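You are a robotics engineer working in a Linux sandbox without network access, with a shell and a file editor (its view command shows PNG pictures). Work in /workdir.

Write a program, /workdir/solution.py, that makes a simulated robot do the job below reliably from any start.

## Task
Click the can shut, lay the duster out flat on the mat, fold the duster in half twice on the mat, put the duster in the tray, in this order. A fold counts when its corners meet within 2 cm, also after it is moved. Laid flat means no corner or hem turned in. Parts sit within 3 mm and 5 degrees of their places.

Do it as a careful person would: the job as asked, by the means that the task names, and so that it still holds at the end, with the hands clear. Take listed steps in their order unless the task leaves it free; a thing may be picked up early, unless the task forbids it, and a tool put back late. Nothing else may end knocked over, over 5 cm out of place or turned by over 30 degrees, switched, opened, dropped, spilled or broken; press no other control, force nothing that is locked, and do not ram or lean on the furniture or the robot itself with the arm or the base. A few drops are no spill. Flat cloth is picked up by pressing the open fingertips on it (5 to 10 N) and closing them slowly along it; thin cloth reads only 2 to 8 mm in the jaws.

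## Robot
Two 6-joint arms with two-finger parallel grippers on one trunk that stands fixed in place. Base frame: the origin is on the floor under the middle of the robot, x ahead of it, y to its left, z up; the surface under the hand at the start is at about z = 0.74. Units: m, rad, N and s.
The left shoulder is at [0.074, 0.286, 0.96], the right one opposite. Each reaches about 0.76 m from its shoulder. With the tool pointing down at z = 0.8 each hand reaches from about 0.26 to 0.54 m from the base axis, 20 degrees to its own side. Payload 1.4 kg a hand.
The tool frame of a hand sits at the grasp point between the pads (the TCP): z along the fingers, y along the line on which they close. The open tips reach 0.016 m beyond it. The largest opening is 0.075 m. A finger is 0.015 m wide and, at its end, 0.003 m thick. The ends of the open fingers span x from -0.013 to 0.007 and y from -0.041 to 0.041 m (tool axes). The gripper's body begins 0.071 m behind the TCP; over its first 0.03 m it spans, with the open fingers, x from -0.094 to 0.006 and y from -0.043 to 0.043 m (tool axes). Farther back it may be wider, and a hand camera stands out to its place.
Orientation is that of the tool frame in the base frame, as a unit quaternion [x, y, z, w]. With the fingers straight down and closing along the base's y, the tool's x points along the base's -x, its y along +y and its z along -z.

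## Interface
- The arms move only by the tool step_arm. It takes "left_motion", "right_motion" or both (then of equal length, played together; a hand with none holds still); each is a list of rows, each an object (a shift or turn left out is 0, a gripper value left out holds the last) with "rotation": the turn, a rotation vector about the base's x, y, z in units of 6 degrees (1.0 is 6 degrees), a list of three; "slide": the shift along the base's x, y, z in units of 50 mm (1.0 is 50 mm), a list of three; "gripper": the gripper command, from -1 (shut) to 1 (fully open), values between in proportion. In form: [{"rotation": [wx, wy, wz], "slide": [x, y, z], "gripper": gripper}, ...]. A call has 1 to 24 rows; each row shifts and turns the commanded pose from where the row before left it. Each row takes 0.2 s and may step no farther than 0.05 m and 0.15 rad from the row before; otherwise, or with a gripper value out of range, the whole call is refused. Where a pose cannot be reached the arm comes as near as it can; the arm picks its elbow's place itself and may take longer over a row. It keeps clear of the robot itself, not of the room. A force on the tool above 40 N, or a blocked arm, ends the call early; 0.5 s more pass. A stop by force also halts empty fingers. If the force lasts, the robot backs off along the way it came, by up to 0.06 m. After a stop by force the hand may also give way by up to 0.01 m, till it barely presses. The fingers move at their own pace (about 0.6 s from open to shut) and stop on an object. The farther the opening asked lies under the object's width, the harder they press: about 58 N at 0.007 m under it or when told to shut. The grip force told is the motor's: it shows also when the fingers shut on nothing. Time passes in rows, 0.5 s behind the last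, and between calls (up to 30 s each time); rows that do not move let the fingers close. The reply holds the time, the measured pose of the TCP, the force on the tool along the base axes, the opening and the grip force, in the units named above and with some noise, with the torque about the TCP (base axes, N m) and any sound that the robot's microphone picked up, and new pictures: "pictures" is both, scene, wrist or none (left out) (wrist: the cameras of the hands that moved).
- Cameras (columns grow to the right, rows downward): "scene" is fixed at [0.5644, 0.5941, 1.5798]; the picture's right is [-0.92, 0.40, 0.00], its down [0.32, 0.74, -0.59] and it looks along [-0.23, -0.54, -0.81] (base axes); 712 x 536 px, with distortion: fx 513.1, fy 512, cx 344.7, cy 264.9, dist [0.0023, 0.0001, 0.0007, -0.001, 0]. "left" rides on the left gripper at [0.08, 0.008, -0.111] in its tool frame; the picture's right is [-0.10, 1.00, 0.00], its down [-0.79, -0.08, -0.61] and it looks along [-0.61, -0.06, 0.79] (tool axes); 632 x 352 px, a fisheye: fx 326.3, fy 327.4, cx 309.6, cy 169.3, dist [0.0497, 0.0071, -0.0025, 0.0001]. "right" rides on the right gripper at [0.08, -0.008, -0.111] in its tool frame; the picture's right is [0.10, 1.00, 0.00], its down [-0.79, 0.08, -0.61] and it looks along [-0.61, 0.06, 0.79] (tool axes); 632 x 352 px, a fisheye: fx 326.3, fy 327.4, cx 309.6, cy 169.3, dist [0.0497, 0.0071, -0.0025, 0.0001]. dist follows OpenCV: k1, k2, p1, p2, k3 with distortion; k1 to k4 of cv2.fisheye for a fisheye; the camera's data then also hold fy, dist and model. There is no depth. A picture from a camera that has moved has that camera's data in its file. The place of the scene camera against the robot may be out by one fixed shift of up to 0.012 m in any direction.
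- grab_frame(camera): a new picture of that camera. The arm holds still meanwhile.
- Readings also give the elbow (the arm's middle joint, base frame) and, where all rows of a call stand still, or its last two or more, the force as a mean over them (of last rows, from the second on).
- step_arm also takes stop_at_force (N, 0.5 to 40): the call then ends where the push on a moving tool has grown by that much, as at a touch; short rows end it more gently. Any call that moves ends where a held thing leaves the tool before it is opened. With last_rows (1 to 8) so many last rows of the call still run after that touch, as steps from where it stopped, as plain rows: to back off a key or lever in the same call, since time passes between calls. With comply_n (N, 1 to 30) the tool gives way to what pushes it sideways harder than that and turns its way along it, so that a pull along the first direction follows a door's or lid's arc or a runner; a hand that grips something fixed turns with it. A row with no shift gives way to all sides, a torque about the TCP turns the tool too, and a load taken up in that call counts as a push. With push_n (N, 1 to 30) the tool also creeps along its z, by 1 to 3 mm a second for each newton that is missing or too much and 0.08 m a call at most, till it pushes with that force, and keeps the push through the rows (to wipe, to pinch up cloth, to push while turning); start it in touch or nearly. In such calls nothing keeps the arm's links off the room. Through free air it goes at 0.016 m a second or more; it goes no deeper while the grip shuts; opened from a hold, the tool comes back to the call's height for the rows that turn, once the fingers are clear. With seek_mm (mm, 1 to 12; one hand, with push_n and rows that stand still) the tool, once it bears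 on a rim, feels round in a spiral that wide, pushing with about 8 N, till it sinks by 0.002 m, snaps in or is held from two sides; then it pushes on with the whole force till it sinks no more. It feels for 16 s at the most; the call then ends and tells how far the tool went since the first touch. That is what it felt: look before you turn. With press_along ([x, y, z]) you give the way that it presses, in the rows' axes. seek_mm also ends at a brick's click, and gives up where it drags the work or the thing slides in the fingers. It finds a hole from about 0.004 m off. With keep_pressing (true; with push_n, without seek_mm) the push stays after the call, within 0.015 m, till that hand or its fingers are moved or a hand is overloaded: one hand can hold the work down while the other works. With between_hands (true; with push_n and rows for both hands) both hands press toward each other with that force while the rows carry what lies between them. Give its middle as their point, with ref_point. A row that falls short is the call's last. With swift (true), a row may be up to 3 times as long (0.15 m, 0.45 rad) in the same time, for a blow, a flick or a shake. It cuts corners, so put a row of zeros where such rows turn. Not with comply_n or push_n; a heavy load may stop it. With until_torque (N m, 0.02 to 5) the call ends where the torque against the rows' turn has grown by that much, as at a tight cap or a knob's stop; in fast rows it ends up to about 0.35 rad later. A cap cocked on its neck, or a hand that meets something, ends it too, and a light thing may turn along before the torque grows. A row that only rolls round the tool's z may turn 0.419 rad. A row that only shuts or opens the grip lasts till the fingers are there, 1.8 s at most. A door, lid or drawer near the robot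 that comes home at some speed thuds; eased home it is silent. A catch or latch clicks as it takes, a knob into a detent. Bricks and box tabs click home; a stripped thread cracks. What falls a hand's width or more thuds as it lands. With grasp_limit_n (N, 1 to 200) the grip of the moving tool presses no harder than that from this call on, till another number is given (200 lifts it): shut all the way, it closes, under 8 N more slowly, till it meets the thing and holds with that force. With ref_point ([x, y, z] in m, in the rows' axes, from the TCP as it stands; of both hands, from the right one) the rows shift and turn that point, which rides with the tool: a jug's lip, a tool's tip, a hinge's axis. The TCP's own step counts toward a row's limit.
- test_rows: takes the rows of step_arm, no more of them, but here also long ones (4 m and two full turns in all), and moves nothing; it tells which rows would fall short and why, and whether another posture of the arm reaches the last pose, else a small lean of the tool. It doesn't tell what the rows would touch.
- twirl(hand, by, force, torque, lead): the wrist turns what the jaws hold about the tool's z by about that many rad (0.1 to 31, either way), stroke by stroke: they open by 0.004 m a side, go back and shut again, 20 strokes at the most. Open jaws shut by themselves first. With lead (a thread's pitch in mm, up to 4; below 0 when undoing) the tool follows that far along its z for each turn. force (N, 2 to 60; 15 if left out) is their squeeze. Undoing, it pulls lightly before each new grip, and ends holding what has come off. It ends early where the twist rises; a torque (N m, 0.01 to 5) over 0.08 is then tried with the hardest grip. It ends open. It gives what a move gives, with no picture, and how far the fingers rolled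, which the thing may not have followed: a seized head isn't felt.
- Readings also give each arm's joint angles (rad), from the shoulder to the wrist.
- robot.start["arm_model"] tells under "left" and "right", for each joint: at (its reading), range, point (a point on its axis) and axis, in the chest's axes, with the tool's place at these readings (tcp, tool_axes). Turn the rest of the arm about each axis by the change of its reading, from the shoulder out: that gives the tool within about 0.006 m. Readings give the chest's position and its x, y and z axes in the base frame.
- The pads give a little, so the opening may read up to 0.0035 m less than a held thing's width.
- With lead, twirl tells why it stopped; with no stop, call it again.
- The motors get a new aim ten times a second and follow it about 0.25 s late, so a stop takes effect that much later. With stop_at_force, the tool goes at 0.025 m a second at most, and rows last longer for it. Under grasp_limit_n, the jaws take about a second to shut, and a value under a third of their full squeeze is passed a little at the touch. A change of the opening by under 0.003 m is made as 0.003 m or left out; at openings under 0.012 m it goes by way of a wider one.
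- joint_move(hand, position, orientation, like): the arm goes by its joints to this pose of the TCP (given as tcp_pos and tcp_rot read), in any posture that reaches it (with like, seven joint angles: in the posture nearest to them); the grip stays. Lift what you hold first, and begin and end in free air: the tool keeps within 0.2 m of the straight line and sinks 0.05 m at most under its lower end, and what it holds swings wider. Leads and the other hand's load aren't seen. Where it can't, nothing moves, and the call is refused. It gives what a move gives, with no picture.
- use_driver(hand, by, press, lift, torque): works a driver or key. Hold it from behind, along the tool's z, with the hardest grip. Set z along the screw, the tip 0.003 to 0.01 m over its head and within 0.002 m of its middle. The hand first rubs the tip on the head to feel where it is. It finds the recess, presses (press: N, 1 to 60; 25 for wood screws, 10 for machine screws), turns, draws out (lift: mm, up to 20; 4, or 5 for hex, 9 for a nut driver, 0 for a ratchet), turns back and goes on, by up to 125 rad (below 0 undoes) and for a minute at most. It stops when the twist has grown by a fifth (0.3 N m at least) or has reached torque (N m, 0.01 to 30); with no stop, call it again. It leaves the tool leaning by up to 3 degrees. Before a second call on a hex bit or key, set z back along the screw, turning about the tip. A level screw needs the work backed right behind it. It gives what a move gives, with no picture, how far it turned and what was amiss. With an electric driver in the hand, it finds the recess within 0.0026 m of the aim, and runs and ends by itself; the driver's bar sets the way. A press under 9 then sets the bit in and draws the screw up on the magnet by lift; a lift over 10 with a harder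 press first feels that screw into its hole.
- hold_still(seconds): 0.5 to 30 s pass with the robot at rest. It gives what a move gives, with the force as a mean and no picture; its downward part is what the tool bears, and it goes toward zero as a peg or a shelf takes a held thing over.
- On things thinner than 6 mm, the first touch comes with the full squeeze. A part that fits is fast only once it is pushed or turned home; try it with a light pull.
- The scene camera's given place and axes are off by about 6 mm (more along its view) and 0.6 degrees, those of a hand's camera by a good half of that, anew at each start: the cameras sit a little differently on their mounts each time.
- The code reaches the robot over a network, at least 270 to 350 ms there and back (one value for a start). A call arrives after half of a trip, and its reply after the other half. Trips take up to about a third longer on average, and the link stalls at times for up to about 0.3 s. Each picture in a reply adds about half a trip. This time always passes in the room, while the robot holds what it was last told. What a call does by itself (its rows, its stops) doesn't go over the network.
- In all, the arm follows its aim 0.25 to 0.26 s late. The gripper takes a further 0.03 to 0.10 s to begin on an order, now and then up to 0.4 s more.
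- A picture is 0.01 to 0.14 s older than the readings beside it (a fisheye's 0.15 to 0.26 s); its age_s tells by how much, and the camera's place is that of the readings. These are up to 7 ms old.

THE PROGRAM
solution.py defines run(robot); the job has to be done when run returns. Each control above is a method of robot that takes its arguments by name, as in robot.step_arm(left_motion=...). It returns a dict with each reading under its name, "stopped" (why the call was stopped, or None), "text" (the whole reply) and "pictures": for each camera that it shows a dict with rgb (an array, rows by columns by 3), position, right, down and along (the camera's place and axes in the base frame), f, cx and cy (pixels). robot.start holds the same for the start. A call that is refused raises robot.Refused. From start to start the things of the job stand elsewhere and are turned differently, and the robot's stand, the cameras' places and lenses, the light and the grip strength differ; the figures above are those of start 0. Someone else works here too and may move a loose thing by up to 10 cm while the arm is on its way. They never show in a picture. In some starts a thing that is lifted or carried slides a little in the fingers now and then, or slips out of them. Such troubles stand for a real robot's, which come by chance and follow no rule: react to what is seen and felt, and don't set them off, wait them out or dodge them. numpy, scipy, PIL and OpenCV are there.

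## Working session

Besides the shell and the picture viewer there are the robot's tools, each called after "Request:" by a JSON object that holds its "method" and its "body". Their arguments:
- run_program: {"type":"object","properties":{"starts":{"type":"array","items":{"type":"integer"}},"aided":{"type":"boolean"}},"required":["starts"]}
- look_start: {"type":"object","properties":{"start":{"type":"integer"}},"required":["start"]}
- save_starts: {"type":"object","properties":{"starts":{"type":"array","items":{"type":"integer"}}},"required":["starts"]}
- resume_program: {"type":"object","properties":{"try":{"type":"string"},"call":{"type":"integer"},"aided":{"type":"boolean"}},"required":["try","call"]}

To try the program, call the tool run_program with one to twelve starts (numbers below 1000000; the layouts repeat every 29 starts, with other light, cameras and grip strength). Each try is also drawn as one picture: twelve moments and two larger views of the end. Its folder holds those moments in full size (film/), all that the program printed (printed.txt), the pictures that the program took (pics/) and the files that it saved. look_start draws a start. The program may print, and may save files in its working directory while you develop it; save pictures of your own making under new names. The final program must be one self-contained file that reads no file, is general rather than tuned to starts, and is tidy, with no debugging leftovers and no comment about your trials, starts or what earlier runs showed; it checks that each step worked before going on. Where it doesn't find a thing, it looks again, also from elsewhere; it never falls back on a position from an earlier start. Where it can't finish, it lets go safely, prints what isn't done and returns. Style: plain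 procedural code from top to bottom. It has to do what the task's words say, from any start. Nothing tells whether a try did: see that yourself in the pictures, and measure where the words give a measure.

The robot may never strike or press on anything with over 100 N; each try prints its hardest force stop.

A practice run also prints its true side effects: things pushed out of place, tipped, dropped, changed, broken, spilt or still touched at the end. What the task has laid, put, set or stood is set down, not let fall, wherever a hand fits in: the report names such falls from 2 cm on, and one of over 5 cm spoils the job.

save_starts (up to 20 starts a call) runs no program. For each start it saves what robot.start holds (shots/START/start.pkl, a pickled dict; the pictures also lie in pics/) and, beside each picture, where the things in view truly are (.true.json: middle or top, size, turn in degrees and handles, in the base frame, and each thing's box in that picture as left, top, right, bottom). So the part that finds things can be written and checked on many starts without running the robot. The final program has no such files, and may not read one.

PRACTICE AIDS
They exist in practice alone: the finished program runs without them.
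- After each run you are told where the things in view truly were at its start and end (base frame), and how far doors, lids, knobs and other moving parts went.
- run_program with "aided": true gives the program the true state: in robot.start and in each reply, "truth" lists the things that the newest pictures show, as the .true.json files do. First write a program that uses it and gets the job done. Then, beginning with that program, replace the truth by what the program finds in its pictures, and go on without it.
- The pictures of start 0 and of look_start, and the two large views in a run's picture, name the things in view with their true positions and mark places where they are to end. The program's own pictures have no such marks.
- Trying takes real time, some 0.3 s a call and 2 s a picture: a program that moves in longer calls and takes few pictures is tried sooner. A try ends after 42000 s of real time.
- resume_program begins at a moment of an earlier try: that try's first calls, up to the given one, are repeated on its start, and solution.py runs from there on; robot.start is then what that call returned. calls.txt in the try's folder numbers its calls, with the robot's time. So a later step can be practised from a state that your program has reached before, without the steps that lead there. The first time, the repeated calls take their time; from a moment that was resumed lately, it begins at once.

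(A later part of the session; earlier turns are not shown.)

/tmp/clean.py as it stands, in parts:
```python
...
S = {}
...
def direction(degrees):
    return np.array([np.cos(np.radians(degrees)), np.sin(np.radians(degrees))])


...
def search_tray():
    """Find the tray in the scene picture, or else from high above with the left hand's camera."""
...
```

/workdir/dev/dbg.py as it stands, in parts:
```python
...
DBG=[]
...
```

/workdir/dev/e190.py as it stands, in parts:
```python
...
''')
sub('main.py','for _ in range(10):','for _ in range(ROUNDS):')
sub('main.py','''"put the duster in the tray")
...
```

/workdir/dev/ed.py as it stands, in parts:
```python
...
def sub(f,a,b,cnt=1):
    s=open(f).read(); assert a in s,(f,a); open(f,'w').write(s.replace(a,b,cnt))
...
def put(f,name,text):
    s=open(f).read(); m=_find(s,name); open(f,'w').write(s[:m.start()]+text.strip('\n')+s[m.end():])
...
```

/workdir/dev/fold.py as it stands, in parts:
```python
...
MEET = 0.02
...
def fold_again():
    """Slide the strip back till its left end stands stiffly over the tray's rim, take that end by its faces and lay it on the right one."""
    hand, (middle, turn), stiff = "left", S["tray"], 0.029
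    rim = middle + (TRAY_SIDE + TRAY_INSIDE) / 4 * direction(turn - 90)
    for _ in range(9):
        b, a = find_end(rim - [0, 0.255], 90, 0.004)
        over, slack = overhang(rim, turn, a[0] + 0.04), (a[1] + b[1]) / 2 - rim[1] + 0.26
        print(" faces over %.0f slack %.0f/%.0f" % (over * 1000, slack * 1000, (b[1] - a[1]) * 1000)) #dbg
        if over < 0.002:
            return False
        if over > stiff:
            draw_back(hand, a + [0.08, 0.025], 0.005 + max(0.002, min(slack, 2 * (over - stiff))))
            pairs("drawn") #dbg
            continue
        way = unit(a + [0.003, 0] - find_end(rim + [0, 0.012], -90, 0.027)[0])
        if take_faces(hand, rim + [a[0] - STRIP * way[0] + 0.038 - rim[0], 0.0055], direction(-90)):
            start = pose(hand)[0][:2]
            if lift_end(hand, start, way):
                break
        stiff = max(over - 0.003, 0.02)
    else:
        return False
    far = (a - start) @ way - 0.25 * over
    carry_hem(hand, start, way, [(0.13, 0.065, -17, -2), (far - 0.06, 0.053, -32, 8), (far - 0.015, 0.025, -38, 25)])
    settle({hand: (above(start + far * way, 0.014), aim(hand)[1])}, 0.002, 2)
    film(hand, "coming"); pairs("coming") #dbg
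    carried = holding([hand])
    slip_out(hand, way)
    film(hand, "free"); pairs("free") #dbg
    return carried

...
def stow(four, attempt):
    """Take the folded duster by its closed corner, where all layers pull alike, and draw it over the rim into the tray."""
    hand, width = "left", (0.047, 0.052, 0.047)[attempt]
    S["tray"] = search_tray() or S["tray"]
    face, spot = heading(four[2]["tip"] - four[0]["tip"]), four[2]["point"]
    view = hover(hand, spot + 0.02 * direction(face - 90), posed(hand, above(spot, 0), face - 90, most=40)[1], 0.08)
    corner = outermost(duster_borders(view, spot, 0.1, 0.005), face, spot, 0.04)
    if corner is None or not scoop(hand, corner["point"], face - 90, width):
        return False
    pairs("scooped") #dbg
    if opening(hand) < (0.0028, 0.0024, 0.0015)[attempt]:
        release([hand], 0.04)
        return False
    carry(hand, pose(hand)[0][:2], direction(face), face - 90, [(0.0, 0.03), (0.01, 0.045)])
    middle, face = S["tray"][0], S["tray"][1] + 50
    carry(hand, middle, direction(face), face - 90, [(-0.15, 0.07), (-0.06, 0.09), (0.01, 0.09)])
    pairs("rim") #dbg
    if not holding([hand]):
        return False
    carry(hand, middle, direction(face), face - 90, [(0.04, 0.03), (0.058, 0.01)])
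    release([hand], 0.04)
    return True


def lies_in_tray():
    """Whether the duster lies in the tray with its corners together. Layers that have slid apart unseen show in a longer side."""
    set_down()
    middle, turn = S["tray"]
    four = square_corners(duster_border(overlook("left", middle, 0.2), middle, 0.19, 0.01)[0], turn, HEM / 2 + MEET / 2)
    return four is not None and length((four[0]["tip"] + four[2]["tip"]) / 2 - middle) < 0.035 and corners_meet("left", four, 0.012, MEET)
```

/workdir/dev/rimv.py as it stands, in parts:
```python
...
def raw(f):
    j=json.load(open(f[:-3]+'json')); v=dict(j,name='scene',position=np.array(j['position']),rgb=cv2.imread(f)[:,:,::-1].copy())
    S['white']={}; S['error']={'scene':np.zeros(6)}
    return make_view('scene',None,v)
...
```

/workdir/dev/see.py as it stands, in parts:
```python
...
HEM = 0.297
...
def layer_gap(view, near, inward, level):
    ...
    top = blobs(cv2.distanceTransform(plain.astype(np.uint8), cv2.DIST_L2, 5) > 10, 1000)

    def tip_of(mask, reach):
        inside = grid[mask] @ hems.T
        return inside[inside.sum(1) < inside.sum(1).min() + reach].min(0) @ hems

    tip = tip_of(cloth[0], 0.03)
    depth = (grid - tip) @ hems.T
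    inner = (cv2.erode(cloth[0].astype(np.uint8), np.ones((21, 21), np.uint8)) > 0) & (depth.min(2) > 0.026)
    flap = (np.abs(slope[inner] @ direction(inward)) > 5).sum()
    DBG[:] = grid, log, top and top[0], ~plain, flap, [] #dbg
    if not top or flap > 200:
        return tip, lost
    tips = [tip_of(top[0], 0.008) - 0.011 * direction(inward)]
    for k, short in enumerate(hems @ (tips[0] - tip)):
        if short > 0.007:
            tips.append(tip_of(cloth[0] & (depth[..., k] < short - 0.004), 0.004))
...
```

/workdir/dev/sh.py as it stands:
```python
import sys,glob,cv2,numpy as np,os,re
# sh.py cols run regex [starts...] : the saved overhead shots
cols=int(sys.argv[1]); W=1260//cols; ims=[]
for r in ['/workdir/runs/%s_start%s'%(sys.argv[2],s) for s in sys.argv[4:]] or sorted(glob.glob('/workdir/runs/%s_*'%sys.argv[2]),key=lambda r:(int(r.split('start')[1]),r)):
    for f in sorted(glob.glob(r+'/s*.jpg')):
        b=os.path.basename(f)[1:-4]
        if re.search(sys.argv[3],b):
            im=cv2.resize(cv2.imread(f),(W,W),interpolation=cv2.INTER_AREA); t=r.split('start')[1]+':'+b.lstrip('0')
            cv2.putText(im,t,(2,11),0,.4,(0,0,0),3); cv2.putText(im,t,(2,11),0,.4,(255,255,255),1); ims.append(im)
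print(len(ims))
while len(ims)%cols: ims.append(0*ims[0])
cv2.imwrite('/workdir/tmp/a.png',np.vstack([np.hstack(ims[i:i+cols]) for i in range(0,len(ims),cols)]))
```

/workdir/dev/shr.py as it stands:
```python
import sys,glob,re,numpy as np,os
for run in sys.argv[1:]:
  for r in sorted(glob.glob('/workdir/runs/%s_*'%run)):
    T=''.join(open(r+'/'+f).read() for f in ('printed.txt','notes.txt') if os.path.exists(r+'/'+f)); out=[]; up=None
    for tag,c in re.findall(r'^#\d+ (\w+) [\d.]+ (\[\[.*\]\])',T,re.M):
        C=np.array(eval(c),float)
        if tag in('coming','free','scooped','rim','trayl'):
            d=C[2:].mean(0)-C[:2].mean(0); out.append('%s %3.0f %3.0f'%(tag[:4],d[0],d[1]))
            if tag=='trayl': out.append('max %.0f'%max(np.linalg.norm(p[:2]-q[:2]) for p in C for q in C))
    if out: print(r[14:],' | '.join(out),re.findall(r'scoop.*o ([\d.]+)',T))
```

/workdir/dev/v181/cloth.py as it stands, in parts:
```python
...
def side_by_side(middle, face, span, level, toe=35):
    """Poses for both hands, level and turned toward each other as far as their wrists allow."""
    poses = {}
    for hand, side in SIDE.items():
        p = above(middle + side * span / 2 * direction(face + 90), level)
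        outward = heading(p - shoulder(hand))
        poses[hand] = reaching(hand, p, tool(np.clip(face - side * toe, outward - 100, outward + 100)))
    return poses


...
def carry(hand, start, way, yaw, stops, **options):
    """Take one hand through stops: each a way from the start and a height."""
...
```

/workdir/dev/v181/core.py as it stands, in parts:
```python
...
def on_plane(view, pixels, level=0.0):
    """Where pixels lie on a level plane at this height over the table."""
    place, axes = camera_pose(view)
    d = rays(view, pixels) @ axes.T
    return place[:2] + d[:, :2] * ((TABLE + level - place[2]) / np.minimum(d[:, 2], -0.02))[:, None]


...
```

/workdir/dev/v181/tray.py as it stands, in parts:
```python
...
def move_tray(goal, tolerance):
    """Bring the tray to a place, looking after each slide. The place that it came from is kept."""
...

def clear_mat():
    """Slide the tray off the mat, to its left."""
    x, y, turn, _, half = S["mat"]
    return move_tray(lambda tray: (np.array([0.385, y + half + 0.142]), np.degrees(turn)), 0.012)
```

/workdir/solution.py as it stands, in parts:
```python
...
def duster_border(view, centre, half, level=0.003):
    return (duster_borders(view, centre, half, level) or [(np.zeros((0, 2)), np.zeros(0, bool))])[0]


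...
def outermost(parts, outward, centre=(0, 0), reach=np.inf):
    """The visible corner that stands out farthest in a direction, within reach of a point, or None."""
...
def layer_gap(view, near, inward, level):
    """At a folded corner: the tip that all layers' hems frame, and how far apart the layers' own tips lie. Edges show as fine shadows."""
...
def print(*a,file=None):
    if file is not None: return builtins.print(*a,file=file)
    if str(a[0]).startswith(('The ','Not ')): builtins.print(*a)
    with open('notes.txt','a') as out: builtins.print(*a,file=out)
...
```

View /workdir/tmp/a.png

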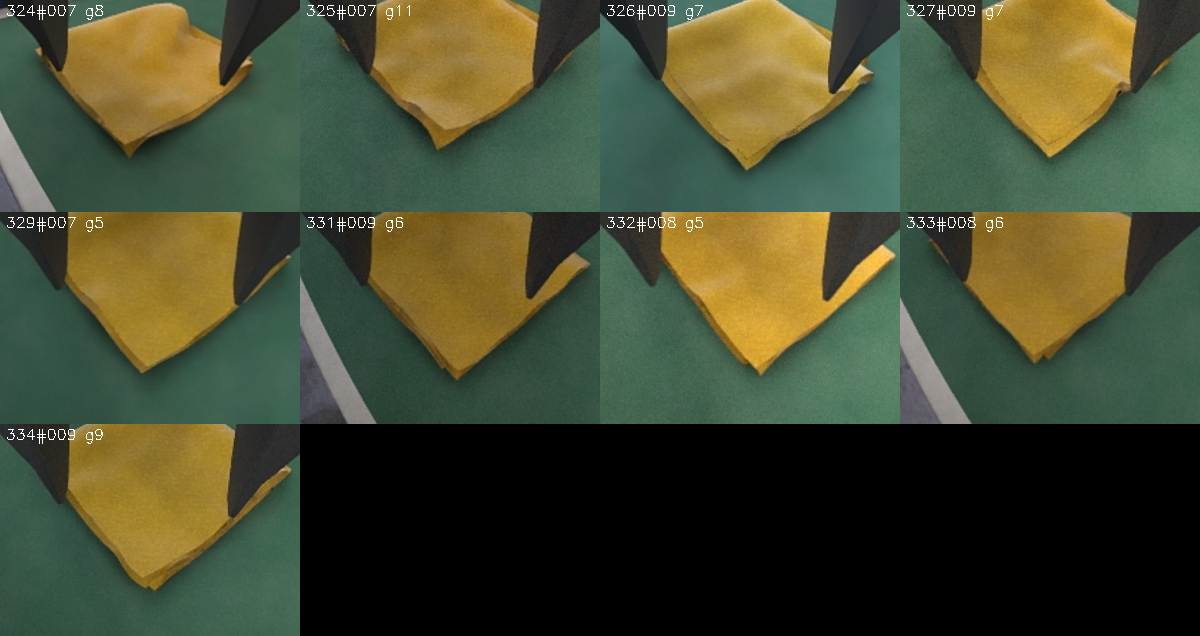

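```bash
cd /workdir/dev; cat > t193.py <<'E'
from rimv import *
import rimv
r='/workdir/runs/182_start324'
f=sorted(glob.glob(r+'/pics/*_left.png'),key=lambda f:int(f.split('/')[-1].split('_')[0]))[-1]; print(f)
v=raw(f); c=on_plane(v,np.array([[310,120.]]),0.012)[0]
cn=outermost([duster_border(v,c,0.19,0.012)],225); ims=[]
for off in (0,0.01,0.02):
    print(layer_gap(v,cn['tip']+off,45,0.012),DBG[4]); grid,log,top,np_,flap,tips=DBG
    ims.append(np.clip(np.exp(log),0,255).astype(np.uint8)[::-1,::-1,::-1])
cv2.imwrite('/workdir/tmp/a.png',np.hstack(ims+[cv2.resize(v['rgb'][::-1,::-1,::-1],(539,300))]))
E
python3 t193.py; cat m.sh; ls -t e1[67]*.py | head -3; tail -30 ../runs/169_start224/solution.py | cut -c1-160 | tail -8; sed -n '/^def carry/,/^def /p; /^def release/,/^def /p' cloth.py; sed -n '/^def tool/,/^def sh/p; /^def easiest/,/^def line/p' core.py
```

```text
/workdir/runs/182_start324/pics/305_left.png
(array([0.32 , 0.449]), 0.04) 873
(array([0.32 , 0.449]), 0.04) 1575
(array([0.32 , 0.449]), 0.04) 1727
#!/bin/bash
cd /workdir/dev; ./mk.sh core.py things.py can.py tray.py see.py cloth.py fold.py main.py dbg.py "$@"
python3 und.py
e17.py
e16.py
    COUNT[0]+=1; cv2.imwrite("s%03d_%s.jpg"%(COUNT[0],tag),cv2.resize(cv2.getRectSubPix(im,(200,200),(float(u),float(w)))[::-1,::-1],(315,315)))
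    print("#%d"%COUNT[0],tag,((t[k]-TABLE*UP)*1000).round(),"diag %.0f"%(length(t[k]-t[k-2])*1000))
def side_truth(v, hand, tag, tip, inward):
    c=true_corners()[S["roles"]]; c=c[:2] if hand=="right" else c[2:]; COUNT[0]+=1
    pickle.dump(({k: x for k, x in v.items() if k != "log"}, {k: x for k, x in S.items() if k in ("error", "tip", "mat", "white", "tray")}, c, tip, inward), ope
    cv2.imwrite('w%03d_%s.jpg'%(COUNT[0],tag),v['rgb'][::-1,::-1,::-1]); return c.mean(0)[:2]
V={}; LIMIT=800
def setup(): pass
def carry(hand, start, way, yaw, stops, **options):
    """Take one hand through stops: each a way from the start and a height."""
    path, last = [], aim(hand)
    for ahead, level in stops:
        goal = reaching(hand, *posed(hand, above(start + ahead * way, level), yaw))
        path, last = path + line(hand, last, goal, 0.018), goal
    return play({hand: path + [None] * 2}, **options)


def release(hands, width=0.016):
def release(hands, width=0.016):
    grip(hands, [width] * 3)
    move({hand: reaching(hand, aim(hand)[0] - 0.06 * aim(hand)[1][:, 2], aim(hand)[1]) for hand in hands}, 0.015)


def stand(goals, width):
def tool(yaw, pitch=0.0):
    """Fingers down, turned by yaw and leaning forward by pitch (degrees)."""
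    return rot([0, 0, np.radians(yaw)]) @ rot([0, -np.radians(pitch), 0]) @ DOWN_TOOL


def shoulder(hand):
def easiest(hand, tip, turns):
    """The first of these turns that the arm reaches with ease, or else the best."""
    tip, best = np.asarray(tip, float), None
    for R in turns:
        room = min(margin(hand, tip, R), 0.2)
        if best is None or room > best[0]:
            best = room, R
        if room >= 0.2:
            break
    return tip, best[1]


def posed(hand, tip, yaw, lean=0.0, most=35.0):
    """A pose at this point with both fingertips level, leaning as nearly as it can by lean."""
    return easiest(hand, tip, (tool(yaw, pitch) for pitch in sorted(np.arange(-20, most + 0.1, 2.5), key=lambda pitch: abs(pitch - lean))))


def reaching(hand, tip, R):
    """A pose at this point, turned like R but leaning away from the shoulder as far as the arm needs."""
    outward = heading(tip - shoulder(hand))
    return easiest(hand, tip, (tool(outward, tilt) @ tool(outward).T @ R for tilt in np.arange(0, 70, 2.5)))


# ---------------------------------------------------------------- motion

def line(hand, start, goal, step=0.03, rows=None):
```

View /workdir/tmp/a.png

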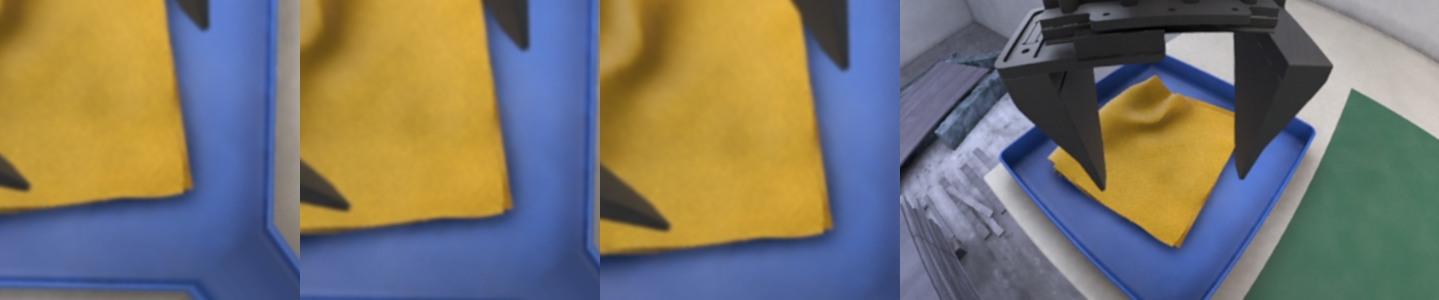

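```bash
cd /workdir/dev; cat > e193.py <<'E'
exec(open('ed.py').read())
sub('see.py',' & (depth.min(2) > 0.026)',' & (depth.min(2) > 0.026) & (depth.sum(2) < 0.135)')
sub('cloth.py','''    """Poses for both hands, level and turned toward each other as far as their wrists allow."""
    poses = {}
''','''    """Poses for both hands, turned toward each other as far as their wrists allow; close together they lean apart."""
    poses, lean = {}, np.clip(600 * (0.273 * np.sin(np.radians(toe)) - span), 0, 20)
''')
sub('cloth.py','outward - 100, outward + 100)))','outward - 100, outward + 100), lean))')
sub('fold.py','S["tray"], 0.029','S["tray"], 0.03')
sub('fold.py','0.005 + max(0.002, min(slack','0.005 + max(0.0035, min(slack')
sub('fold.py','for _ in range(9):','for _ in range(10):')
sub('fold.py','a + [0.003, 0] - find_end','a + [0.006, 0] - find_end')
sub('fold.py','STRIP * way[0] + 0.038','STRIP * way[0] + 0.041')
sub('fold.py','@ way - 0.25 * over','@ way - 0.3 * over')
sub('fold.py','turn, HEM / 2 + MEET / 2)','turn, 0.165)')
put('tray.py','clear_mat','''def clear_mat(ahead=0.0, turned=0.0):
    """Slide the tray off the mat, to its left."""
    x, y, turn, _, half = S["mat"]
    return move_tray(lambda tray: (np.array([0.385 + ahead, y + half + 0.142]), np.degrees(turn) + turned), 0.012 + ahead / 10)
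''')
sub('fold.py','''    S["tray"] = search_tray() or S["tray"]
''','''    clear_mat(0.08, 23)
''')
sub('fold.py','''    middle, face = S["tray"][0], S["tray"][1] + 50
    carry(hand, middle, direction(face), face - 90, [(-0.15, 0.07), (-0.06, 0.09), (0.01, 0.09)])''','''    middle, face = S["tray"][0], S["tray"][1] + 45
    carry(hand, middle, direction(face), face - 90, [(-0.11, 0.075), (-0.06, 0.09), (0.01, 0.09)])''')
sub('fold.py','"""Take the folded duster by its closed corner, where all layers pull alike, and draw it over the rim into the tray."""','"""Turn the tray toward the folded duster, take that by its closed corner, where all layers pull alike, and draw it over the rim."""')
E
python3 e193.py; printf 'V={}; LIMIT=900; PATIENCE=560; ROUNDS=1\ndef setup(): pass\n' > a193.py; ./m.sh a193.py; cat dbg.py | cut -c1-220 | sed -n '1,200p' | grep -n -A7 -E '^def (mark|pairs|film|keep_view)' | head -60; grep -n LIMIT dbg.py | cut -c1-200
```

```text
dups ['play', 'fold_once', 'report', 'pairs']
shadow cloth in layer_gap
undefined run {'refusal'}
48:def pairs(tag):
49-    t=truth(); c=frame()(t['own_corners']); print(tag,'open %.2f top %.3f'%(t['lies_open'],t['top_z']),((c-TABLE*UP)*1000).round().astype(int).tolist(),[round(length(c[i]-c[j])*1000) for i,j in [(0,1),(1,2),(2,3),(3,0),(
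50-import builtins
51-def print(*a,file=None):
52-    if file is not None: return builtins.print(*a,file=file)
53-    with open('notes.txt','a') as out: builtins.print(*a,file=out)
54-LAST=[]; COUNT=[0]
55-def shot(tag):
--
61:def pairs(tag):
62-    t=truth(); c=frame()(t['own_corners']); print('#%d'%shot(tag),tag.strip(),'%.2f'%t['lies_open'],((c-TABLE*UP)*1000).round().astype(int).tolist(),sorted(round(length(c[i]-c[j])*1000) for i,j in [(0,1),(1,2),(2,3),(3,0
63:def mark(tag):
64-    print('== %s t=%.0f'%(tag,S['reply']['time'])); keep()
65:def film(hand,tag):
66-    im=(S['reply'] if hand in S['reply'].get('pictures',{}) else S['robot'].grab_frame(camera=hand))['pictures'][hand]['rgb'][::-1,::-1,::-1]; COUNT[0]+=1; cv2.imwrite('w%03d_%s.jpg'%(COUNT[0],tag),im)
67:def pairs(tag):
68-    t=truth(); c=frame()(t['own_corners']); c=c[np.argsort(c[:,1])]
69-    print('#%d'%shot(tag),tag.strip(),'%.2f'%t['lies_open'],((c-TABLE*UP)*1000).round().astype(int).tolist(),[d for d in sorted(round(length(c[i]-c[j])*1000) for i,j in [(0,1),(1,2),(2,3),(3,0),(0,2),(1,3)]) if d<200][-2
70-def pop_queue():
71-    L=open('/workdir/dev/queue.txt').read().strip().split('\n'); open('/workdir/dev/queue.txt','w').write('\n'.join(L[1:]+L[:1])); return eval(L[0])
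72-def peek(hand, tag, tip, inward):
73-    v = hover(hand, tip + 0.015 * direction(inward), posed(hand, above(tip, 0.06), inward)[1], 0.06, OPEN); c = pairs(tag + hand[0])
74-    pickle.dump(({k: x for k, x in v.items() if k != "log"}, {k: x for k, x in S.items() if k in ("error", "tip", "mat", "white", "tray")}, c, tip, inward), open("p%03d_%s.pkl" % (COUNT[0], tag), "wb"))
--
76:def keep_view(v, hand, tag, tip, gap, inward, level):
77-    tag='once' if level>0.02 else 'tray' if level>0.01 else 'twice' if level>0.005 else 'once'; c = pairs(tag + hand[0]); print(' gap %.0f e%d'%(gap*1000,DBG[4] if DBG else -1))
78-    pickle.dump(({k: x for k, x in v.items() if k != "log"}, {k: x for k, x in S.items() if k in ("error", "tip", "mat", "white", "tray")}, c, tip, inward), open("p%03d_%s.pkl" % (COUNT[0], tag), "wb"))
79-_fold_once=fold_once
80-def fold_once(four):
81-    c=true_corners(); S['roles']=[int(np.argmin(np.linalg.norm(c[:,:2]-four[k]['point'],axis=1))) for k in (1,0,3,2)]; return _fold_once(four)
82:def pairs(tag):
83-    t=truth(); c=frame()(t['own_corners']); c=c[S.get('roles',np.argsort(c[:,2]))]
84-    print('#%d'%shot(tag),tag.strip(),'%.2f'%t['lies_open'],((c-TABLE*UP)*1000).round().astype(int).tolist()); return c
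85-def closeup(hand, c, tag):
86-    spot=c["point"]+0.02*direction(c["inward"]); yaw=heading(spot-shoulder(hand)[:2]); yaw+=np.clip(wrap(c["inward"]-yaw),-60,60)
87-    v=hover(hand, spot+0.02*direction(yaw), posed(hand, above(spot,0.08), yaw)[1], 0.07); t=true_corners(); k=np.argmin(np.linalg.norm(t[:,:2]-c["point"],axis=1))
88-    im=v["rgb"][...,::-1].copy(); u,w=project(v,t[k])[0]; cv2.circle(im,(int(u),int(w)),2,(0,0,255),-1); u,w=project(v,above(spot,0))[0]
89-    COUNT[0]+=1; cv2.imwrite("s%03d_%s.jpg"%(COUNT[0],tag),cv2.resize(cv2.getRectSubPix(im,(200,200),(float(u),float(w)))[::-1,::-1],(315,315)))
```

Request:
{"method": "run_program", "body": {"starts": [336,337,338,339,340,341,342,343,344,345,346,335], "aided": true}}

```text
start 336: the program ran to its end; ended at 627 s after 267 calls; force stops 0; side effects: none; picture: runs/183_start336/film.png
truly, at the start (base frame, m): wax can middle [0.312, -0.273, 0.759], turned 80.0 degrees; wax can lid middle [0.384, -0.114, 0.746], turned -31.0 degrees; duster middle [0.521, -0.217, 0.758], its own corners [[0.472, -0.187, 0.741], [0.432, -0.268, 0.751], [0.586, -0.185, 0.741], [0.559, -0.109, 0.742]], 24% lying open; mat top [0.46, 0.105, 0.74], turned -90.0 degrees; tray top [0.554, 0.325, 0.744], turned -73.0 degrees; crayon middle [0.371, -0.361, 0.748], turned -20.0 degrees; tray middle [0.554, 0.325, 0.755], turned -73.0 degrees
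truly, at the end (base frame, m): wax can middle [0.312, -0.274, 0.759], turned 80.0 degrees; wax can lid middle [0.312, -0.274, 0.777], turned -53.0 degrees; duster middle [0.44, 0.104, 0.746], its own corners [[0.585, 0.204, 0.769], [0.579, -0.029, 0.75], [0.298, -0.028, 0.757], [0.321, 0.258, 0.741]], 80% lying open; mat top [0.46, 0.105, 0.74], turned -90.0 degrees; tray top [0.558, 0.314, 0.744], turned -72.0 degrees; crayon middle [0.371, -0.361, 0.748], turned -20.0 degrees; blue shorts middle [0.475, -0.625, 0.766], its own corners (two of the hem, then the upper outer ends) [[0.503, -0.548, 0.741], [0.511, -0.725, 0.741], [0.47, -0.614, 0.761], [0.5, -0.605, 0.768]], the middle of its top edge [0.515, -0.554, 0.765], 21% lying open; tray middle [0.558, 0.314, 0.755], turned -72.0 degrees

start 337: the program ran to its end; ended at 935 s after 410 calls; force stops 0; side effects: none; picture: runs/183_start337/film.png
truly, at the start (base frame, m): wax can middle [0.321, -0.09, 0.759], turned -125.0 degrees; wax can lid middle [0.351, -0.262, 0.746], turned 149.0 degrees; duster middle [0.534, -0.19, 0.759], its own corners [[0.48, -0.156, 0.741], [0.449, -0.239, 0.766], [0.582, -0.161, 0.752], [0.584, -0.096, 0.757]], 22% lying open; mat top [0.46, 0.105, 0.74], turned -90.0 degrees; tray top [0.508, 0.289, 0.744], turned -100.0 degrees; crayon middle [0.371, -0.361, 0.748], turned -20.0 degrees; tray middle [0.508, 0.289, 0.755], turned -100.0 degrees
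truly, at the end (base frame, m): wax can middle [0.323, -0.114, 0.759], turned -125.0 degrees; wax can lid middle [0.323, -0.114, 0.777], turned -166.0 degrees; duster middle [0.474, 0.114, 0.749], its own corners [[0.332, 0.065, 0.741], [0.331, 0.079, 0.742], [0.473, 0.176, 0.788], [0.478, 0.201, 0.77]], 39% lying open; mat top [0.46, 0.105, 0.74], turned -90.0 degrees; tray top [0.521, 0.295, 0.744], turned -100.0 degrees; crayon middle [0.371, -0.361, 0.748], turned -20.0 degrees; blue shorts middle [0.475, -0.625, 0.766], its own corners (two of the hem, then the upper outer ends) [[0.503, -0.548, 0.741], [0.511, -0.725, 0.741], [0.47, -0.614, 0.761], [0.5, -0.605, 0.768]], the middle of its top edge [0.515, -0.554, 0.765], 21% lying open; tray middle [0.521, 0.295, 0.755], turned -100.0 degrees

start 338: the program ran to its end; ended at 587 s after 295 calls; force stops 0; side effects: none; picture: runs/183_start338/film.png
truly, at the start (base frame, m): wax can middle [0.321, -0.241, 0.759], turned -106.0 degrees; wax can lid middle [0.329, -0.331, 0.746], turned -148.0 degrees; duster middle [0.474, -0.296, 0.761], its own corners [[0.412, -0.23, 0.741], [0.376, -0.315, 0.75], [0.533, -0.272, 0.742], [0.533, -0.213, 0.755]], 24% lying open; mat top [0.41, 0.005, 0.74], turned -90.0 degrees; tray top [0.494, 0.267, 0.744], turned -84.0 degrees; crayon middle [0.321, -0.461, 0.748], turned -20.0 degrees; tray middle [0.494, 0.267, 0.755], turned -84.0 degrees
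truly, at the end (base frame, m): wax can middle [0.321, -0.241, 0.759], turned -106.0 degrees; wax can lid middle [0.321, -0.241, 0.777], turned -145.0 degrees; duster middle [0.491, 0.257, 0.749], its own corners [[0.45, 0.166, 0.745], [0.448, 0.172, 0.746], [0.45, 0.171, 0.745], [0.445, 0.169, 0.759]], 26% lying open; mat top [0.41, 0.005, 0.74], turned -90.0 degrees; tray top [0.497, 0.262, 0.744], turned -84.0 degrees; crayon middle [0.321, -0.461, 0.748], turned -20.0 degrees; tray middle [0.497, 0.262, 0.755], turned -84.0 degrees; blue shorts middle [0.425, -0.725, 0.766], its own corners (two of the hem, then the upper outer ends) [[0.453, -0.648, 0.741], [0.461, -0.825, 0.741], [0.42, -0.714, 0.761], [0.45, -0.705, 0.768]], the middle of its top edge [0.465, -0.654, 0.765], 21% lying open

start 339: the program ran to its end; ended at 674 s after 305 calls; force stops 0; side effects: none; picture: runs/183_start339/film.png
truly, at the start (base frame, m): wax can middle [0.355, -0.06, 0.759], turned 106.0 degrees; wax can lid middle [0.39, -0.178, 0.746], turned -72.0 degrees; duster middle [0.555, -0.017, 0.762], its own corners [[0.512, 0.039, 0.741], [0.462, -0.021, 0.759], [0.62, -0.007, 0.741], [0.636, 0.04, 0.749]], 24% lying open; mat top [0.46, 0.205, 0.74], turned -90.0 degrees; tray top [0.506, 0.413, 0.744], turned -95.0 degrees; blue shorts middle [0.475, -0.525, 0.766], its own corners (two of the hem, then the upper outer ends) [[0.503, -0.448, 0.741], [0.511, -0.625, 0.741], [0.47, -0.514, 0.761], [0.5, -0.505, 0.768]], the middle of its top edge [0.515, -0.454, 0.765], 21% lying open; crayon middle [0.371, -0.261, 0.748], turned -20.0 degrees; tray middle [0.506, 0.413, 0.755], turned -95.0 degrees
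truly, at the end (base frame, m): wax can middle [0.356, -0.06, 0.759], turned 106.0 degrees; wax can lid middle [0.356, -0.06, 0.777], turned -52.0 degrees; duster middle [0.457, 0.238, 0.75], its own corners [[0.437, 0.323, 0.745], [0.338, 0.16, 0.747], [0.328, 0.184, 0.76], [0.434, 0.329, 0.748]], 40% lying open; mat top [0.46, 0.205, 0.74], turned -90.0 degrees; tray top [0.502, 0.414, 0.744], turned -95.0 degrees; crayon middle [0.371, -0.261, 0.748], turned -20.0 degrees; blue shorts middle [0.475, -0.525, 0.766], its own corners (two of the hem, then the upper outer ends) [[0.503, -0.448, 0.741], [0.511, -0.625, 0.741], [0.47, -0.514, 0.761], [0.5, -0.505, 0.768]], the middle of its top edge [0.515, -0.454, 0.765], 21% lying open; tray middle [0.502, 0.414, 0.755], turned -95.0 degrees

start 340: the program ran to its end; ended at 668 s after 308 calls; force stops 0; side effects: none; picture: runs/183_start340/film.png
truly, at the start (base frame, m): wax can middle [0.376, -0.226, 0.759], turned 168.0 degrees; wax can lid middle [0.322, -0.085, 0.746], turned -122.0 degrees; duster middle [0.544, -0.151, 0.762], its own corners [[0.505, -0.119, 0.741], [0.457, -0.181, 0.756], [0.578, -0.111, 0.757], [0.607, -0.052, 0.745]], 21% lying open; mat top [0.41, 0.155, 0.74], turned -90.0 degrees; tray top [0.441, 0.404, 0.744], turned -129.0 degrees; crayon middle [0.321, -0.311, 0.748], turned -20.0 degrees; blue shorts middle [0.425, -0.575, 0.766], its own corners (two of the hem, then the upper outer ends) [[0.453, -0.498, 0.741], [0.461, -0.675, 0.741], [0.42, -0.564, 0.761], [0.45, -0.555, 0.768]], the middle of its top edge [0.465, -0.504, 0.765], 21% lying open; tray middle [0.441, 0.404, 0.755], turned -129.0 degrees
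truly, at the end (base frame, m): wax can middle [0.376, -0.225, 0.759], turned 168.0 degrees; wax can lid middle [0.376, -0.225, 0.777], turned -148.0 degrees; duster middle [0.436, 0.388, 0.749], its own corners [[0.457, 0.288, 0.746], [0.455, 0.291, 0.746], [0.452, 0.294, 0.745], [0.451, 0.303, 0.767]], 27% lying open; mat top [0.41, 0.155, 0.74], turned -90.0 degrees; tray top [0.446, 0.406, 0.744], turned -39.0 degrees; crayon middle [0.321, -0.311, 0.748], turned -20.0 degrees; tray middle [0.446, 0.406, 0.755], turned -39.0 degrees; blue shorts middle [0.425, -0.575, 0.766], its own corners (two of the hem, then the upper outer ends) [[0.453, -0.498, 0.741], [0.461, -0.675, 0.741], [0.42, -0.564, 0.761], [0.45, -0.555, 0.768]], the middle of its top edge [0.465, -0.504, 0.765], 21% lying open

start 341: the program ran to its end; ended at 609 s after 280 calls; force stops 0; side effects: none; picture: runs/183_start341/film.png
truly, at the start (base frame, m): wax can middle [0.406, -0.088, 0.759], turned 66.0 degrees; wax can lid middle [0.335, -0.253, 0.746], turned -135.0 degrees; duster middle [0.525, -0.137, 0.759], its own corners [[0.47, -0.1, 0.741], [0.438, -0.184, 0.763], [0.589, -0.113, 0.741], [0.549, -0.025, 0.743]], 25% lying open; mat top [0.46, 0.105, 0.74], turned -90.0 degrees; tray top [0.492, 0.333, 0.744], turned -110.0 degrees; crayon middle [0.371, -0.361, 0.748], turned -20.0 degrees; tray middle [0.492, 0.333, 0.755], turned -110.0 degrees
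truly, at the end (base frame, m): wax can middle [0.41, -0.113, 0.759], turned 66.0 degrees; wax can lid middle [0.41, -0.113, 0.777], turned -114.0 degrees; duster middle [0.49, 0.328, 0.748], its own corners [[0.41, 0.265, 0.753], [0.41, 0.268, 0.747], [0.412, 0.27, 0.745], [0.409, 0.275, 0.757]], 26% lying open; mat top [0.46, 0.105, 0.74], turned -90.0 degrees; tray top [0.495, 0.333, 0.744], turned -111.0 degrees; crayon middle [0.371, -0.361, 0.748], turned -20.0 degrees; tray middle [0.495, 0.333, 0.755], turned -111.0 degrees; blue shorts middle [0.475, -0.625, 0.766], its own corners (two of the hem, then the upper outer ends) [[0.503, -0.548, 0.741], [0.511, -0.725, 0.741], [0.47, -0.614, 0.761], [0.5, -0.605, 0.768]], the middle of its top edge [0.515, -0.554, 0.765], 21% lying open

start 342: the program ran to its end; ended at 746 s after 334 calls; force stops 0; side effects: none; picture: runs/183_start342/film.png
truly, at the start (base frame, m): wax can middle [0.309, -0.183, 0.759], turned 25.0 degrees; wax can lid middle [0.305, -0.274, 0.746], turned 74.0 degrees; duster middle [0.497, -0.127, 0.759], its own corners [[0.429, -0.117, 0.741], [0.433, -0.198, 0.759], [0.544, -0.089, 0.741], [0.487, -0.021, 0.742]], 24% lying open; mat top [0.46, 0.105, 0.74], turned -90.0 degrees; tray top [0.512, 0.312, 0.744], turned -67.0 degrees; crayon middle [0.371, -0.361, 0.748], turned -20.0 degrees; tray middle [0.512, 0.312, 0.755], turned -67.0 degrees
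truly, at the end (base frame, m): wax can middle [0.294, -0.183, 0.759], turned 26.0 degrees; wax can lid middle [0.294, -0.183, 0.777], turned 107.0 degrees; duster middle [0.456, 0.1, 0.746], its own corners [[0.318, 0.224, 0.749], [0.575, 0.21, 0.743], [0.609, -0.001, 0.741], [0.318, 0.008, 0.741]], 61% lying open; mat top [0.46, 0.105, 0.74], turned -90.0 degrees; tray top [0.511, 0.307, 0.744], turned -67.0 degrees; crayon middle [0.371, -0.361, 0.748], turned -20.0 degrees; tray middle [0.511, 0.307, 0.755], turned -67.0 degrees; blue shorts middle [0.475, -0.625, 0.766], its own corners (two of the hem, then the upper outer ends) [[0.503, -0.548, 0.741], [0.511, -0.725, 0.741], [0.47, -0.614, 0.761], [0.5, -0.605, 0.768]], the middle of its top edge [0.515, -0.554, 0.765], 21% lying open

start 343: the program ran to its end; ended at 903 s after 434 calls; force stops 0; side effects: none; picture: runs/183_start343/film.png
truly, at the start (base frame, m): wax can middle [0.318, -0.021, 0.759], turned -106.0 degrees; wax can lid middle [0.482, -0.193, 0.746], turned -25.0 degrees; duster middle [0.539, -0.009, 0.76], its own corners [[0.496, 0.059, 0.741], [0.443, -0.007, 0.764], [0.589, 0.01, 0.741], [0.602, 0.061, 0.743]], 22% lying open; mat top [0.46, 0.205, 0.74], turned -90.0 degrees; tray top [0.419, 0.401, 0.744], turned -95.0 degrees; blue shorts middle [0.475, -0.525, 0.766], its own corners (two of the hem, then the upper outer ends) [[0.503, -0.448, 0.741], [0.511, -0.625, 0.741], [0.47, -0.514, 0.761], [0.5, -0.505, 0.768]], the middle of its top edge [0.515, -0.454, 0.765], 21% lying open; crayon middle [0.371, -0.261, 0.748], turned -20.0 degrees; tray middle [0.419, 0.401, 0.755], turned -95.0 degrees
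truly, at the end (base frame, m): wax can middle [0.318, -0.02, 0.759], turned -106.0 degrees; wax can lid middle [0.318, -0.02, 0.777], turned 7.0 degrees; duster middle [0.412, 0.409, 0.749], its own corners [[0.347, 0.329, 0.754], [0.348, 0.342, 0.756], [0.36, 0.332, 0.745], [0.355, 0.33, 0.753]], 26% lying open; mat top [0.46, 0.205, 0.74], turned -90.0 degrees; tray top [0.412, 0.416, 0.744], turned -94.0 degrees; tray middle [0.412, 0.416, 0.755], turned -94.0 degrees; crayon middle [0.371, -0.261, 0.748], turned -20.0 degrees; blue shorts middle [0.475, -0.525, 0.766], its own corners (two of the hem, then the upper outer ends) [[0.503, -0.448, 0.741], [0.511, -0.625, 0.741], [0.47, -0.514, 0.761], [0.5, -0.505, 0.768]], the middle of its top edge [0.515, -0.454, 0.765], 21% lying open

start 344: the program ran to its end; ended at 486 s after 225 calls; force stops 1, the hardest at 58 N; side effects: none; picture: runs/183_start344/film.png
truly, at the start (base frame, m): wax can middle [0.404, -0.12, 0.759], turned 11.0 degrees; wax can lid middle [0.319, -0.197, 0.746], turned 72.0 degrees; duster middle [0.549, -0.21, 0.759], its own corners [[0.487, -0.192, 0.741], [0.477, -0.282, 0.752], [0.594, -0.165, 0.744], [0.561, -0.095, 0.744]], 25% lying open; mat top [0.46, 0.105, 0.74], turned -90.0 degrees; tray top [0.425, 0.307, 0.744], turned -79.0 degrees; crayon middle [0.371, -0.361, 0.748], turned -20.0 degrees; tray middle [0.425, 0.307, 0.755], turned -79.0 degrees
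truly, at the end (base frame, m): wax can middle [0.408, -0.126, 0.759], turned 9.0 degrees; wax can lid middle [0.408, -0.126, 0.777], turned 80.0 degrees; duster middle [0.417, 0.131, 0.75], its own corners [[0.374, 0.188, 0.77], [0.298, 0.049, 0.746], [0.308, 0.045, 0.745], [0.379, 0.189, 0.764]], 34% lying open; mat top [0.46, 0.105, 0.74], turned -90.0 degrees; tray top [0.422, 0.314, 0.744], turned -78.0 degrees; crayon middle [0.371, -0.361, 0.748], turned -20.0 degrees; tray middle [0.422, 0.314, 0.755], turned -78.0 degrees; blue shorts middle [0.475, -0.625, 0.766], its own corners (two of the hem, then the upper outer ends) [[0.503, -0.548, 0.741], [0.511, -0.725, 0.741], [0.47, -0.614, 0.761], [0.5, -0.605, 0.768]], the middle of its top edge [0.515, -0.554, 0.765], 21% lying open

start 345: the program ran to its end; ended at 600 s after 289 calls; force stops 0; side effects: none; picture: runs/183_start345/film.png
truly, at the start (base frame, m): wax can middle [0.322, -0.033, 0.759], turned 123.0 degrees; wax can lid middle [0.417, -0.166, 0.746], turned 133.0 degrees; duster middle [0.557, -0.016, 0.76], its own corners [[0.5, 0.011, 0.741], [0.481, -0.077, 0.749], [0.591, 0.024, 0.75], [0.57, 0.087, 0.742]], 23% lying open; mat top [0.46, 0.205, 0.74], turned -90.0 degrees; tray top [0.44, 0.409, 0.744], turned -108.0 degrees; blue shorts middle [0.475, -0.525, 0.766], its own corners (two of the hem, then the upper outer ends) [[0.503, -0.448, 0.741], [0.511, -0.625, 0.741], [0.47, -0.514, 0.761], [0.5, -0.505, 0.768]], the middle of its top edge [0.515, -0.454, 0.765], 21% lying open; crayon middle [0.371, -0.261, 0.748], turned -20.0 degrees; tray middle [0.44, 0.409, 0.755], turned -108.0 degrees
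truly, at the end (base frame, m): wax can middle [0.322, -0.033, 0.759], turned 123.0 degrees; wax can lid middle [0.322, -0.033, 0.777], turned 160.0 degrees; duster middle [0.442, 0.406, 0.75], its own corners [[0.371, 0.33, 0.752], [0.376, 0.336, 0.748], [0.379, 0.338, 0.745], [0.368, 0.342, 0.754]], 26% lying open; mat top [0.46, 0.205, 0.74], turned -90.0 degrees; tray top [0.44, 0.411, 0.744], turned -107.0 degrees; crayon middle [0.371, -0.261, 0.748], turned -20.0 degrees; tray middle [0.44, 0.411, 0.755], turned -107.0 degrees; blue shorts middle [0.475, -0.525, 0.766], its own corners (two of the hem, then the upper outer ends) [[0.503, -0.448, 0.741], [0.511, -0.625, 0.741], [0.47, -0.514, 0.761], [0.5, -0.505, 0.768]], the middle of its top edge [0.515, -0.454, 0.765], 21% lying open

start 346: the program ran to its end; ended at 892 s after 425 calls; force stops 0; side effects: none; picture: runs/183_start346/film.png
truly, at the start (base frame, m): wax can middle [0.293, -0.144, 0.759], turned -44.0 degrees; wax can lid middle [0.296, -0.275, 0.746], turned 81.0 degrees; duster middle [0.507, -0.128, 0.76], its own corners [[0.45, -0.121, 0.741], [0.437, -0.204, 0.765], [0.527, -0.095, 0.755], [0.493, -0.025, 0.751]], 22% lying open; mat top [0.41, 0.055, 0.74], turned -90.0 degrees; tray top [0.403, 0.322, 0.744], turned -104.0 degrees; crayon middle [0.321, -0.411, 0.748], turned -20.0 degrees; tray middle [0.403, 0.322, 0.755], turned -104.0 degrees
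truly, at the end (base frame, m): wax can middle [0.295, -0.165, 0.759], turned -45.0 degrees; wax can lid middle [0.295, -0.165, 0.777], turned 111.0 degrees; duster middle [0.396, 0.327, 0.75], its own corners [[0.33, 0.251, 0.747], [0.328, 0.257, 0.752], [0.312, 0.276, 0.745], [0.316, 0.277, 0.756]], 26% lying open; mat top [0.41, 0.055, 0.74], turned -90.0 degrees; tray top [0.402, 0.322, 0.744], turned -103.0 degrees; crayon middle [0.321, -0.411, 0.748], turned -20.0 degrees; tray middle [0.402, 0.322, 0.755], turned -103.0 degrees; blue shorts middle [0.425, -0.675, 0.766], its own corners (two of the hem, then the upper outer ends) [[0.453, -0.598, 0.741], [0.461, -0.775, 0.741], [0.42, -0.664, 0.761], [0.45, -0.655, 0.768]], the middle of its top edge [0.465, -0.604, 0.765], 21% lying open

start 335: the program ran to its end; ended at 598 s after 292 calls; force stops 0; side effects: none; picture: runs/183_start335/film.png
truly, at the start (base frame, m): wax can middle [0.38, -0.133, 0.759], turned 4.0 degrees; wax can lid middle [0.343, -0.285, 0.746], turned 61.0 degrees; duster middle [0.525, -0.232, 0.756], its own corners [[0.46, -0.195, 0.741], [0.428, -0.286, 0.751], [0.578, -0.216, 0.741], [0.534, -0.131, 0.741]], 29% lying open; mat top [0.46, 0.055, 0.74], turned -90.0 degrees; tray top [0.555, 0.282, 0.744], turned -115.0 degrees; crayon middle [0.371, -0.411, 0.748], turned -20.0 degrees; tray middle [0.555, 0.282, 0.755], turned -115.0 degrees
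truly, at the end (base frame, m): wax can middle [0.381, -0.161, 0.759], turned 5.0 degrees; wax can lid middle [0.381, -0.161, 0.777], turned 70.0 degrees; duster middle [0.573, 0.273, 0.749], its own corners [[0.635, 0.193, 0.745], [0.623, 0.193, 0.748], [0.624, 0.195, 0.745], [0.63, 0.19, 0.753]], 26% lying open; mat top [0.46, 0.055, 0.74], turned -90.0 degrees; tray top [0.563, 0.279, 0.744], turned -25.0 degrees; crayon middle [0.371, -0.411, 0.748], turned -20.0 degrees; blue shorts middle [0.475, -0.675, 0.766], its own corners (two of the hem, then the upper outer ends) [[0.503, -0.598, 0.741], [0.511, -0.775, 0.741], [0.47, -0.664, 0.761], [0.5, -0.655, 0.768]], the middle of its top edge [0.515, -0.604, 0.765], 21% lying open; tray middle [0.563, 0.279, 0.755], turned -25.0 degrees
```

```bash
cd /workdir/dev; python3 shr.py 183; for s in $(seq 335 346); do echo "--- $s"; grep -E '== (flat|can)|middle|square\?| gap|faces (o|MISS|behind)|released' ../runs/183_start$s/notes.txt | sed 's/ hem.*//; s/faces //; s/ slack / s/; s/middle //; s/surplus //; s/, /,/g; s/#[0-9]* released/R/; s/square? /sq/' | tr '\n' '|' ; echo; done; grep STOP ../runs/183_start344/log.txt | cut -c1-260
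```

```text
183_start335 comi   4  -3 | free   4 -12 | scoo   5 -12 | rim   7  -8 | tray   6  -8 | max 13 ['4.0']
183_start338 comi   4  -4 | free   4  -8 | scoo   4  -8 | rim   2  -7 | tray   0  -4 | max 6 ['3.0']
183_start340 comi  -4   6 | free  -4   4 | scoo  -5   4 | rim   3   2 | tray   2   2 | max 16 ['4.4']
183_start341 comi  -2  -2 | free  -2  -2 | scoo  -1  -2 | rim  -2  -2 | tray  -2  -1 | max 9 ['4.4']
183_start343 comi  -5   4 | free  -5   1 | scoo  -4   2 | rim -10  -2 | tray -11  -1 | max 15 ['4.2']
183_start345 comi   1  -3 | free  -1  -7 | scoo   1  -8 | rim  -2  -8 | tray  -5  -8 | max 13 ['3.1']
183_start346 comi   8  -6 | free  10 -14 | scoo  10 -14 | rim  25  -9 | tray  24 -10 | max 30 ['3.8']
--- 335
== can t=66|== flat True t=253| r got 2 -0:2| l got 2 -6:-7|R 0.49 [[326,19,1],[322,24,6],[323,302,22],[322,297,5]]| gap 4 e0| over 47 s18/7| over 33 s-3/8| over 30 s-4/10| over 26 s-7/12| o 2.7| behind 0.00/1.00|sq0.253 [0.159 0.153]| gap 6 e0|sq0.253 [0.158 0.153]|sq0.238 [0.148 0.152]| gap 6 e0|
--- 336
== can t=128|== flat False t=596|
--- 337
== can t=139|== flat True t=399| r got 0 2:3| l got 0 1:-2|R 0.47 [[325,71,1],[314,78,2],[322,354,19],[326,346,5]]| gap 6 e0| over 46 s16/-4| over 31 s-4/1| over 31 s-3/-4| over 32 s-9/5| over 21 s-9/-0| MISS o 0.0| over 33 s-10/6| over 32 s-17/7| over 22 s-19/3| over 6 s-23/2| MISS o 0.0| over 10 s-21/4| MISS o 0.0|
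--- 338
== can t=61|== flat True t=270| r got -1 0:4| l got -2 4:-0|R 0.48 [[327,-37,2],[324,-31,3],[316,252,21],[315,240,5]]| gap 6 e0| over 44 s17/11| over 33 s-1/13| over 25 s-5/14| o 2.7| behind 0.00/1.00|sq0.246 [0.155 0.148]| gap 6 e0|sq0.247 [0.155 0.149]|sq0.236 [0.15  0.147]| gap 5 e0|
--- 339
== can t=84|== flat True t=499| r got 8 9:12| r got 12 -11:-15| l got -1 1:-4|R 0.47 [[352,149,6],[329,161,20],[319,428,18],[323,427,15]]| gap 24 e0|
--- 340
== can t=64|== flat True t=296| r got -3 -5:-4| l got -3 4:-1|R 0.48 [[338,119,1],[326,123,4],[322,406,18],[324,388,5]]| gap 6 e0| over 50 s13/9| over 38 s0/11| over 36 s-2/12| over 31 s-9/11| over 29 s-11/12| o 2.4| behind 0.00/1.00|sq0.274 [0.154 0.165]| gap 20 e0|sq0.274 [0.154 0.165]|sq0.244 [0.151 0.153]| gap 12 e0|
--- 341
== can t=85|== flat True t=285| r got -1 -0:1| l got -1 -0:-2|R 0.48 [[333,66,3],[331,68,3],[325,345,9],[329,338,5]]| gap 1 e0| over 42 s16/5| over 33 s-2/7| over 28 s-4/9| o 2.4| behind 0.00/1.00|sq0.253 [0.156 0.152]| gap 6 e0|sq0.253 [0.157 0.152]|sq0.240 [0.152 0.149]| gap 8 e0|
--- 342
== can t=160|== flat True t=528| r got -3 -25:-23| r got 1 2:2| l got -5 -37:-28| l got 1 -14:-13| l got 3 -34:-32|
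--- 343
== can t=99|== flat True t=481| r got -2 -3:-3| l got -1 -5:-3|R 0.47 [[304,174,1],[300,180,14],[308,446,6],[318,438,5]]| gap 6 e0| over 49 s15/-11| over 33 s-2/-11| over 34 s-9/-9| over 33 s-11/-8| over 34 s-13/-8| over 17 s-18/-6| o 2.3| behind 0.00/1.00|sq0.255 [0.151 0.157]| gap 13 e0|sq0.256 [0.151 0.157]|sq0.249 [0.158 0.149]| gap 11 e0|
--- 344
== can t=72|== flat True t=269| r got 3 -2:3| l got 1 -2:-2|R 0.49 [[324,70,4],[313,70,6],[310,350,9],[318,346,5]]| gap 2 e0| over 47 s17/2| over 33 s-3/4| over 30 s-5/5| over -4 s-11/6|
--- 345
== can t=70|== flat True t=273| r got -3 3:3| l got 1 0:-5|R 0.48 [[337,164,2],[333,165,4],[319,442,9],[326,433,7]]| gap 4 e0| over 41 s13/8| over 34 s1/8| over 29 s-4/8| o 2.5| behind 0.00/1.00|sq0.253 [0.158 0.153]| gap 12 e0|sq0.253 [0.159 0.153]|sq0.247 [0.157 0.152]| gap 13 e0|
--- 346
== can t=60|== flat True t=546| r got -0 -2:-6| l got 1 -24:-23| l got -13 -10:-10|R 0.47 [[326,14,1],[325,25,12],[332,303,11],[327,290,6]]| gap 8 e0| over 50 s19/3| over 33 s-2/4| over 28 s-5/5| o 2.6| behind 0.00/1.00|sq0.253 [0.159 0.153]| gap 11 e0|sq0.253 [0.159 0.153]|sq0.250 [0.161 0.154]| gap 22 e1|
54 seat_lid<close_can r [ 413 -119   35] d[0 0 0] y28 p2 r0.8 f[0 0 3] o57.5 STOP stopped in row 8 (right hand): it sank and bears again, or is held from two sides; the commanded pose is now t  the right tool went since the first touch: [0.001, 0.0011, -0.0051
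70 press_lid<close_can r [ 406 -121   44] d[0 0 0] y28 p1 r1.1 f[0 2 5] o20.3 STOP stopped in row 1 (right hand): the force on the tool passed its limit at 58 N (the readings are from after the snap stops so far: 1, the hardest at 58 N
198 shut<pinch l [358 121  -1] d[0 0 0] y2 p0 r0.4 f[ 0 -1  2] o36.7 STOP stopped in row 2 (left hand): the held thing left the tool; the commanded pose is now the measured one  stops so far: 1, the hardest at 58 N
```

```bash
cd /workdir/dev; python3 sh.py 10 183 'truly|onmat|released|drawn|lifted|coming|free' 336 337 339 342 344
```

```text
46
```

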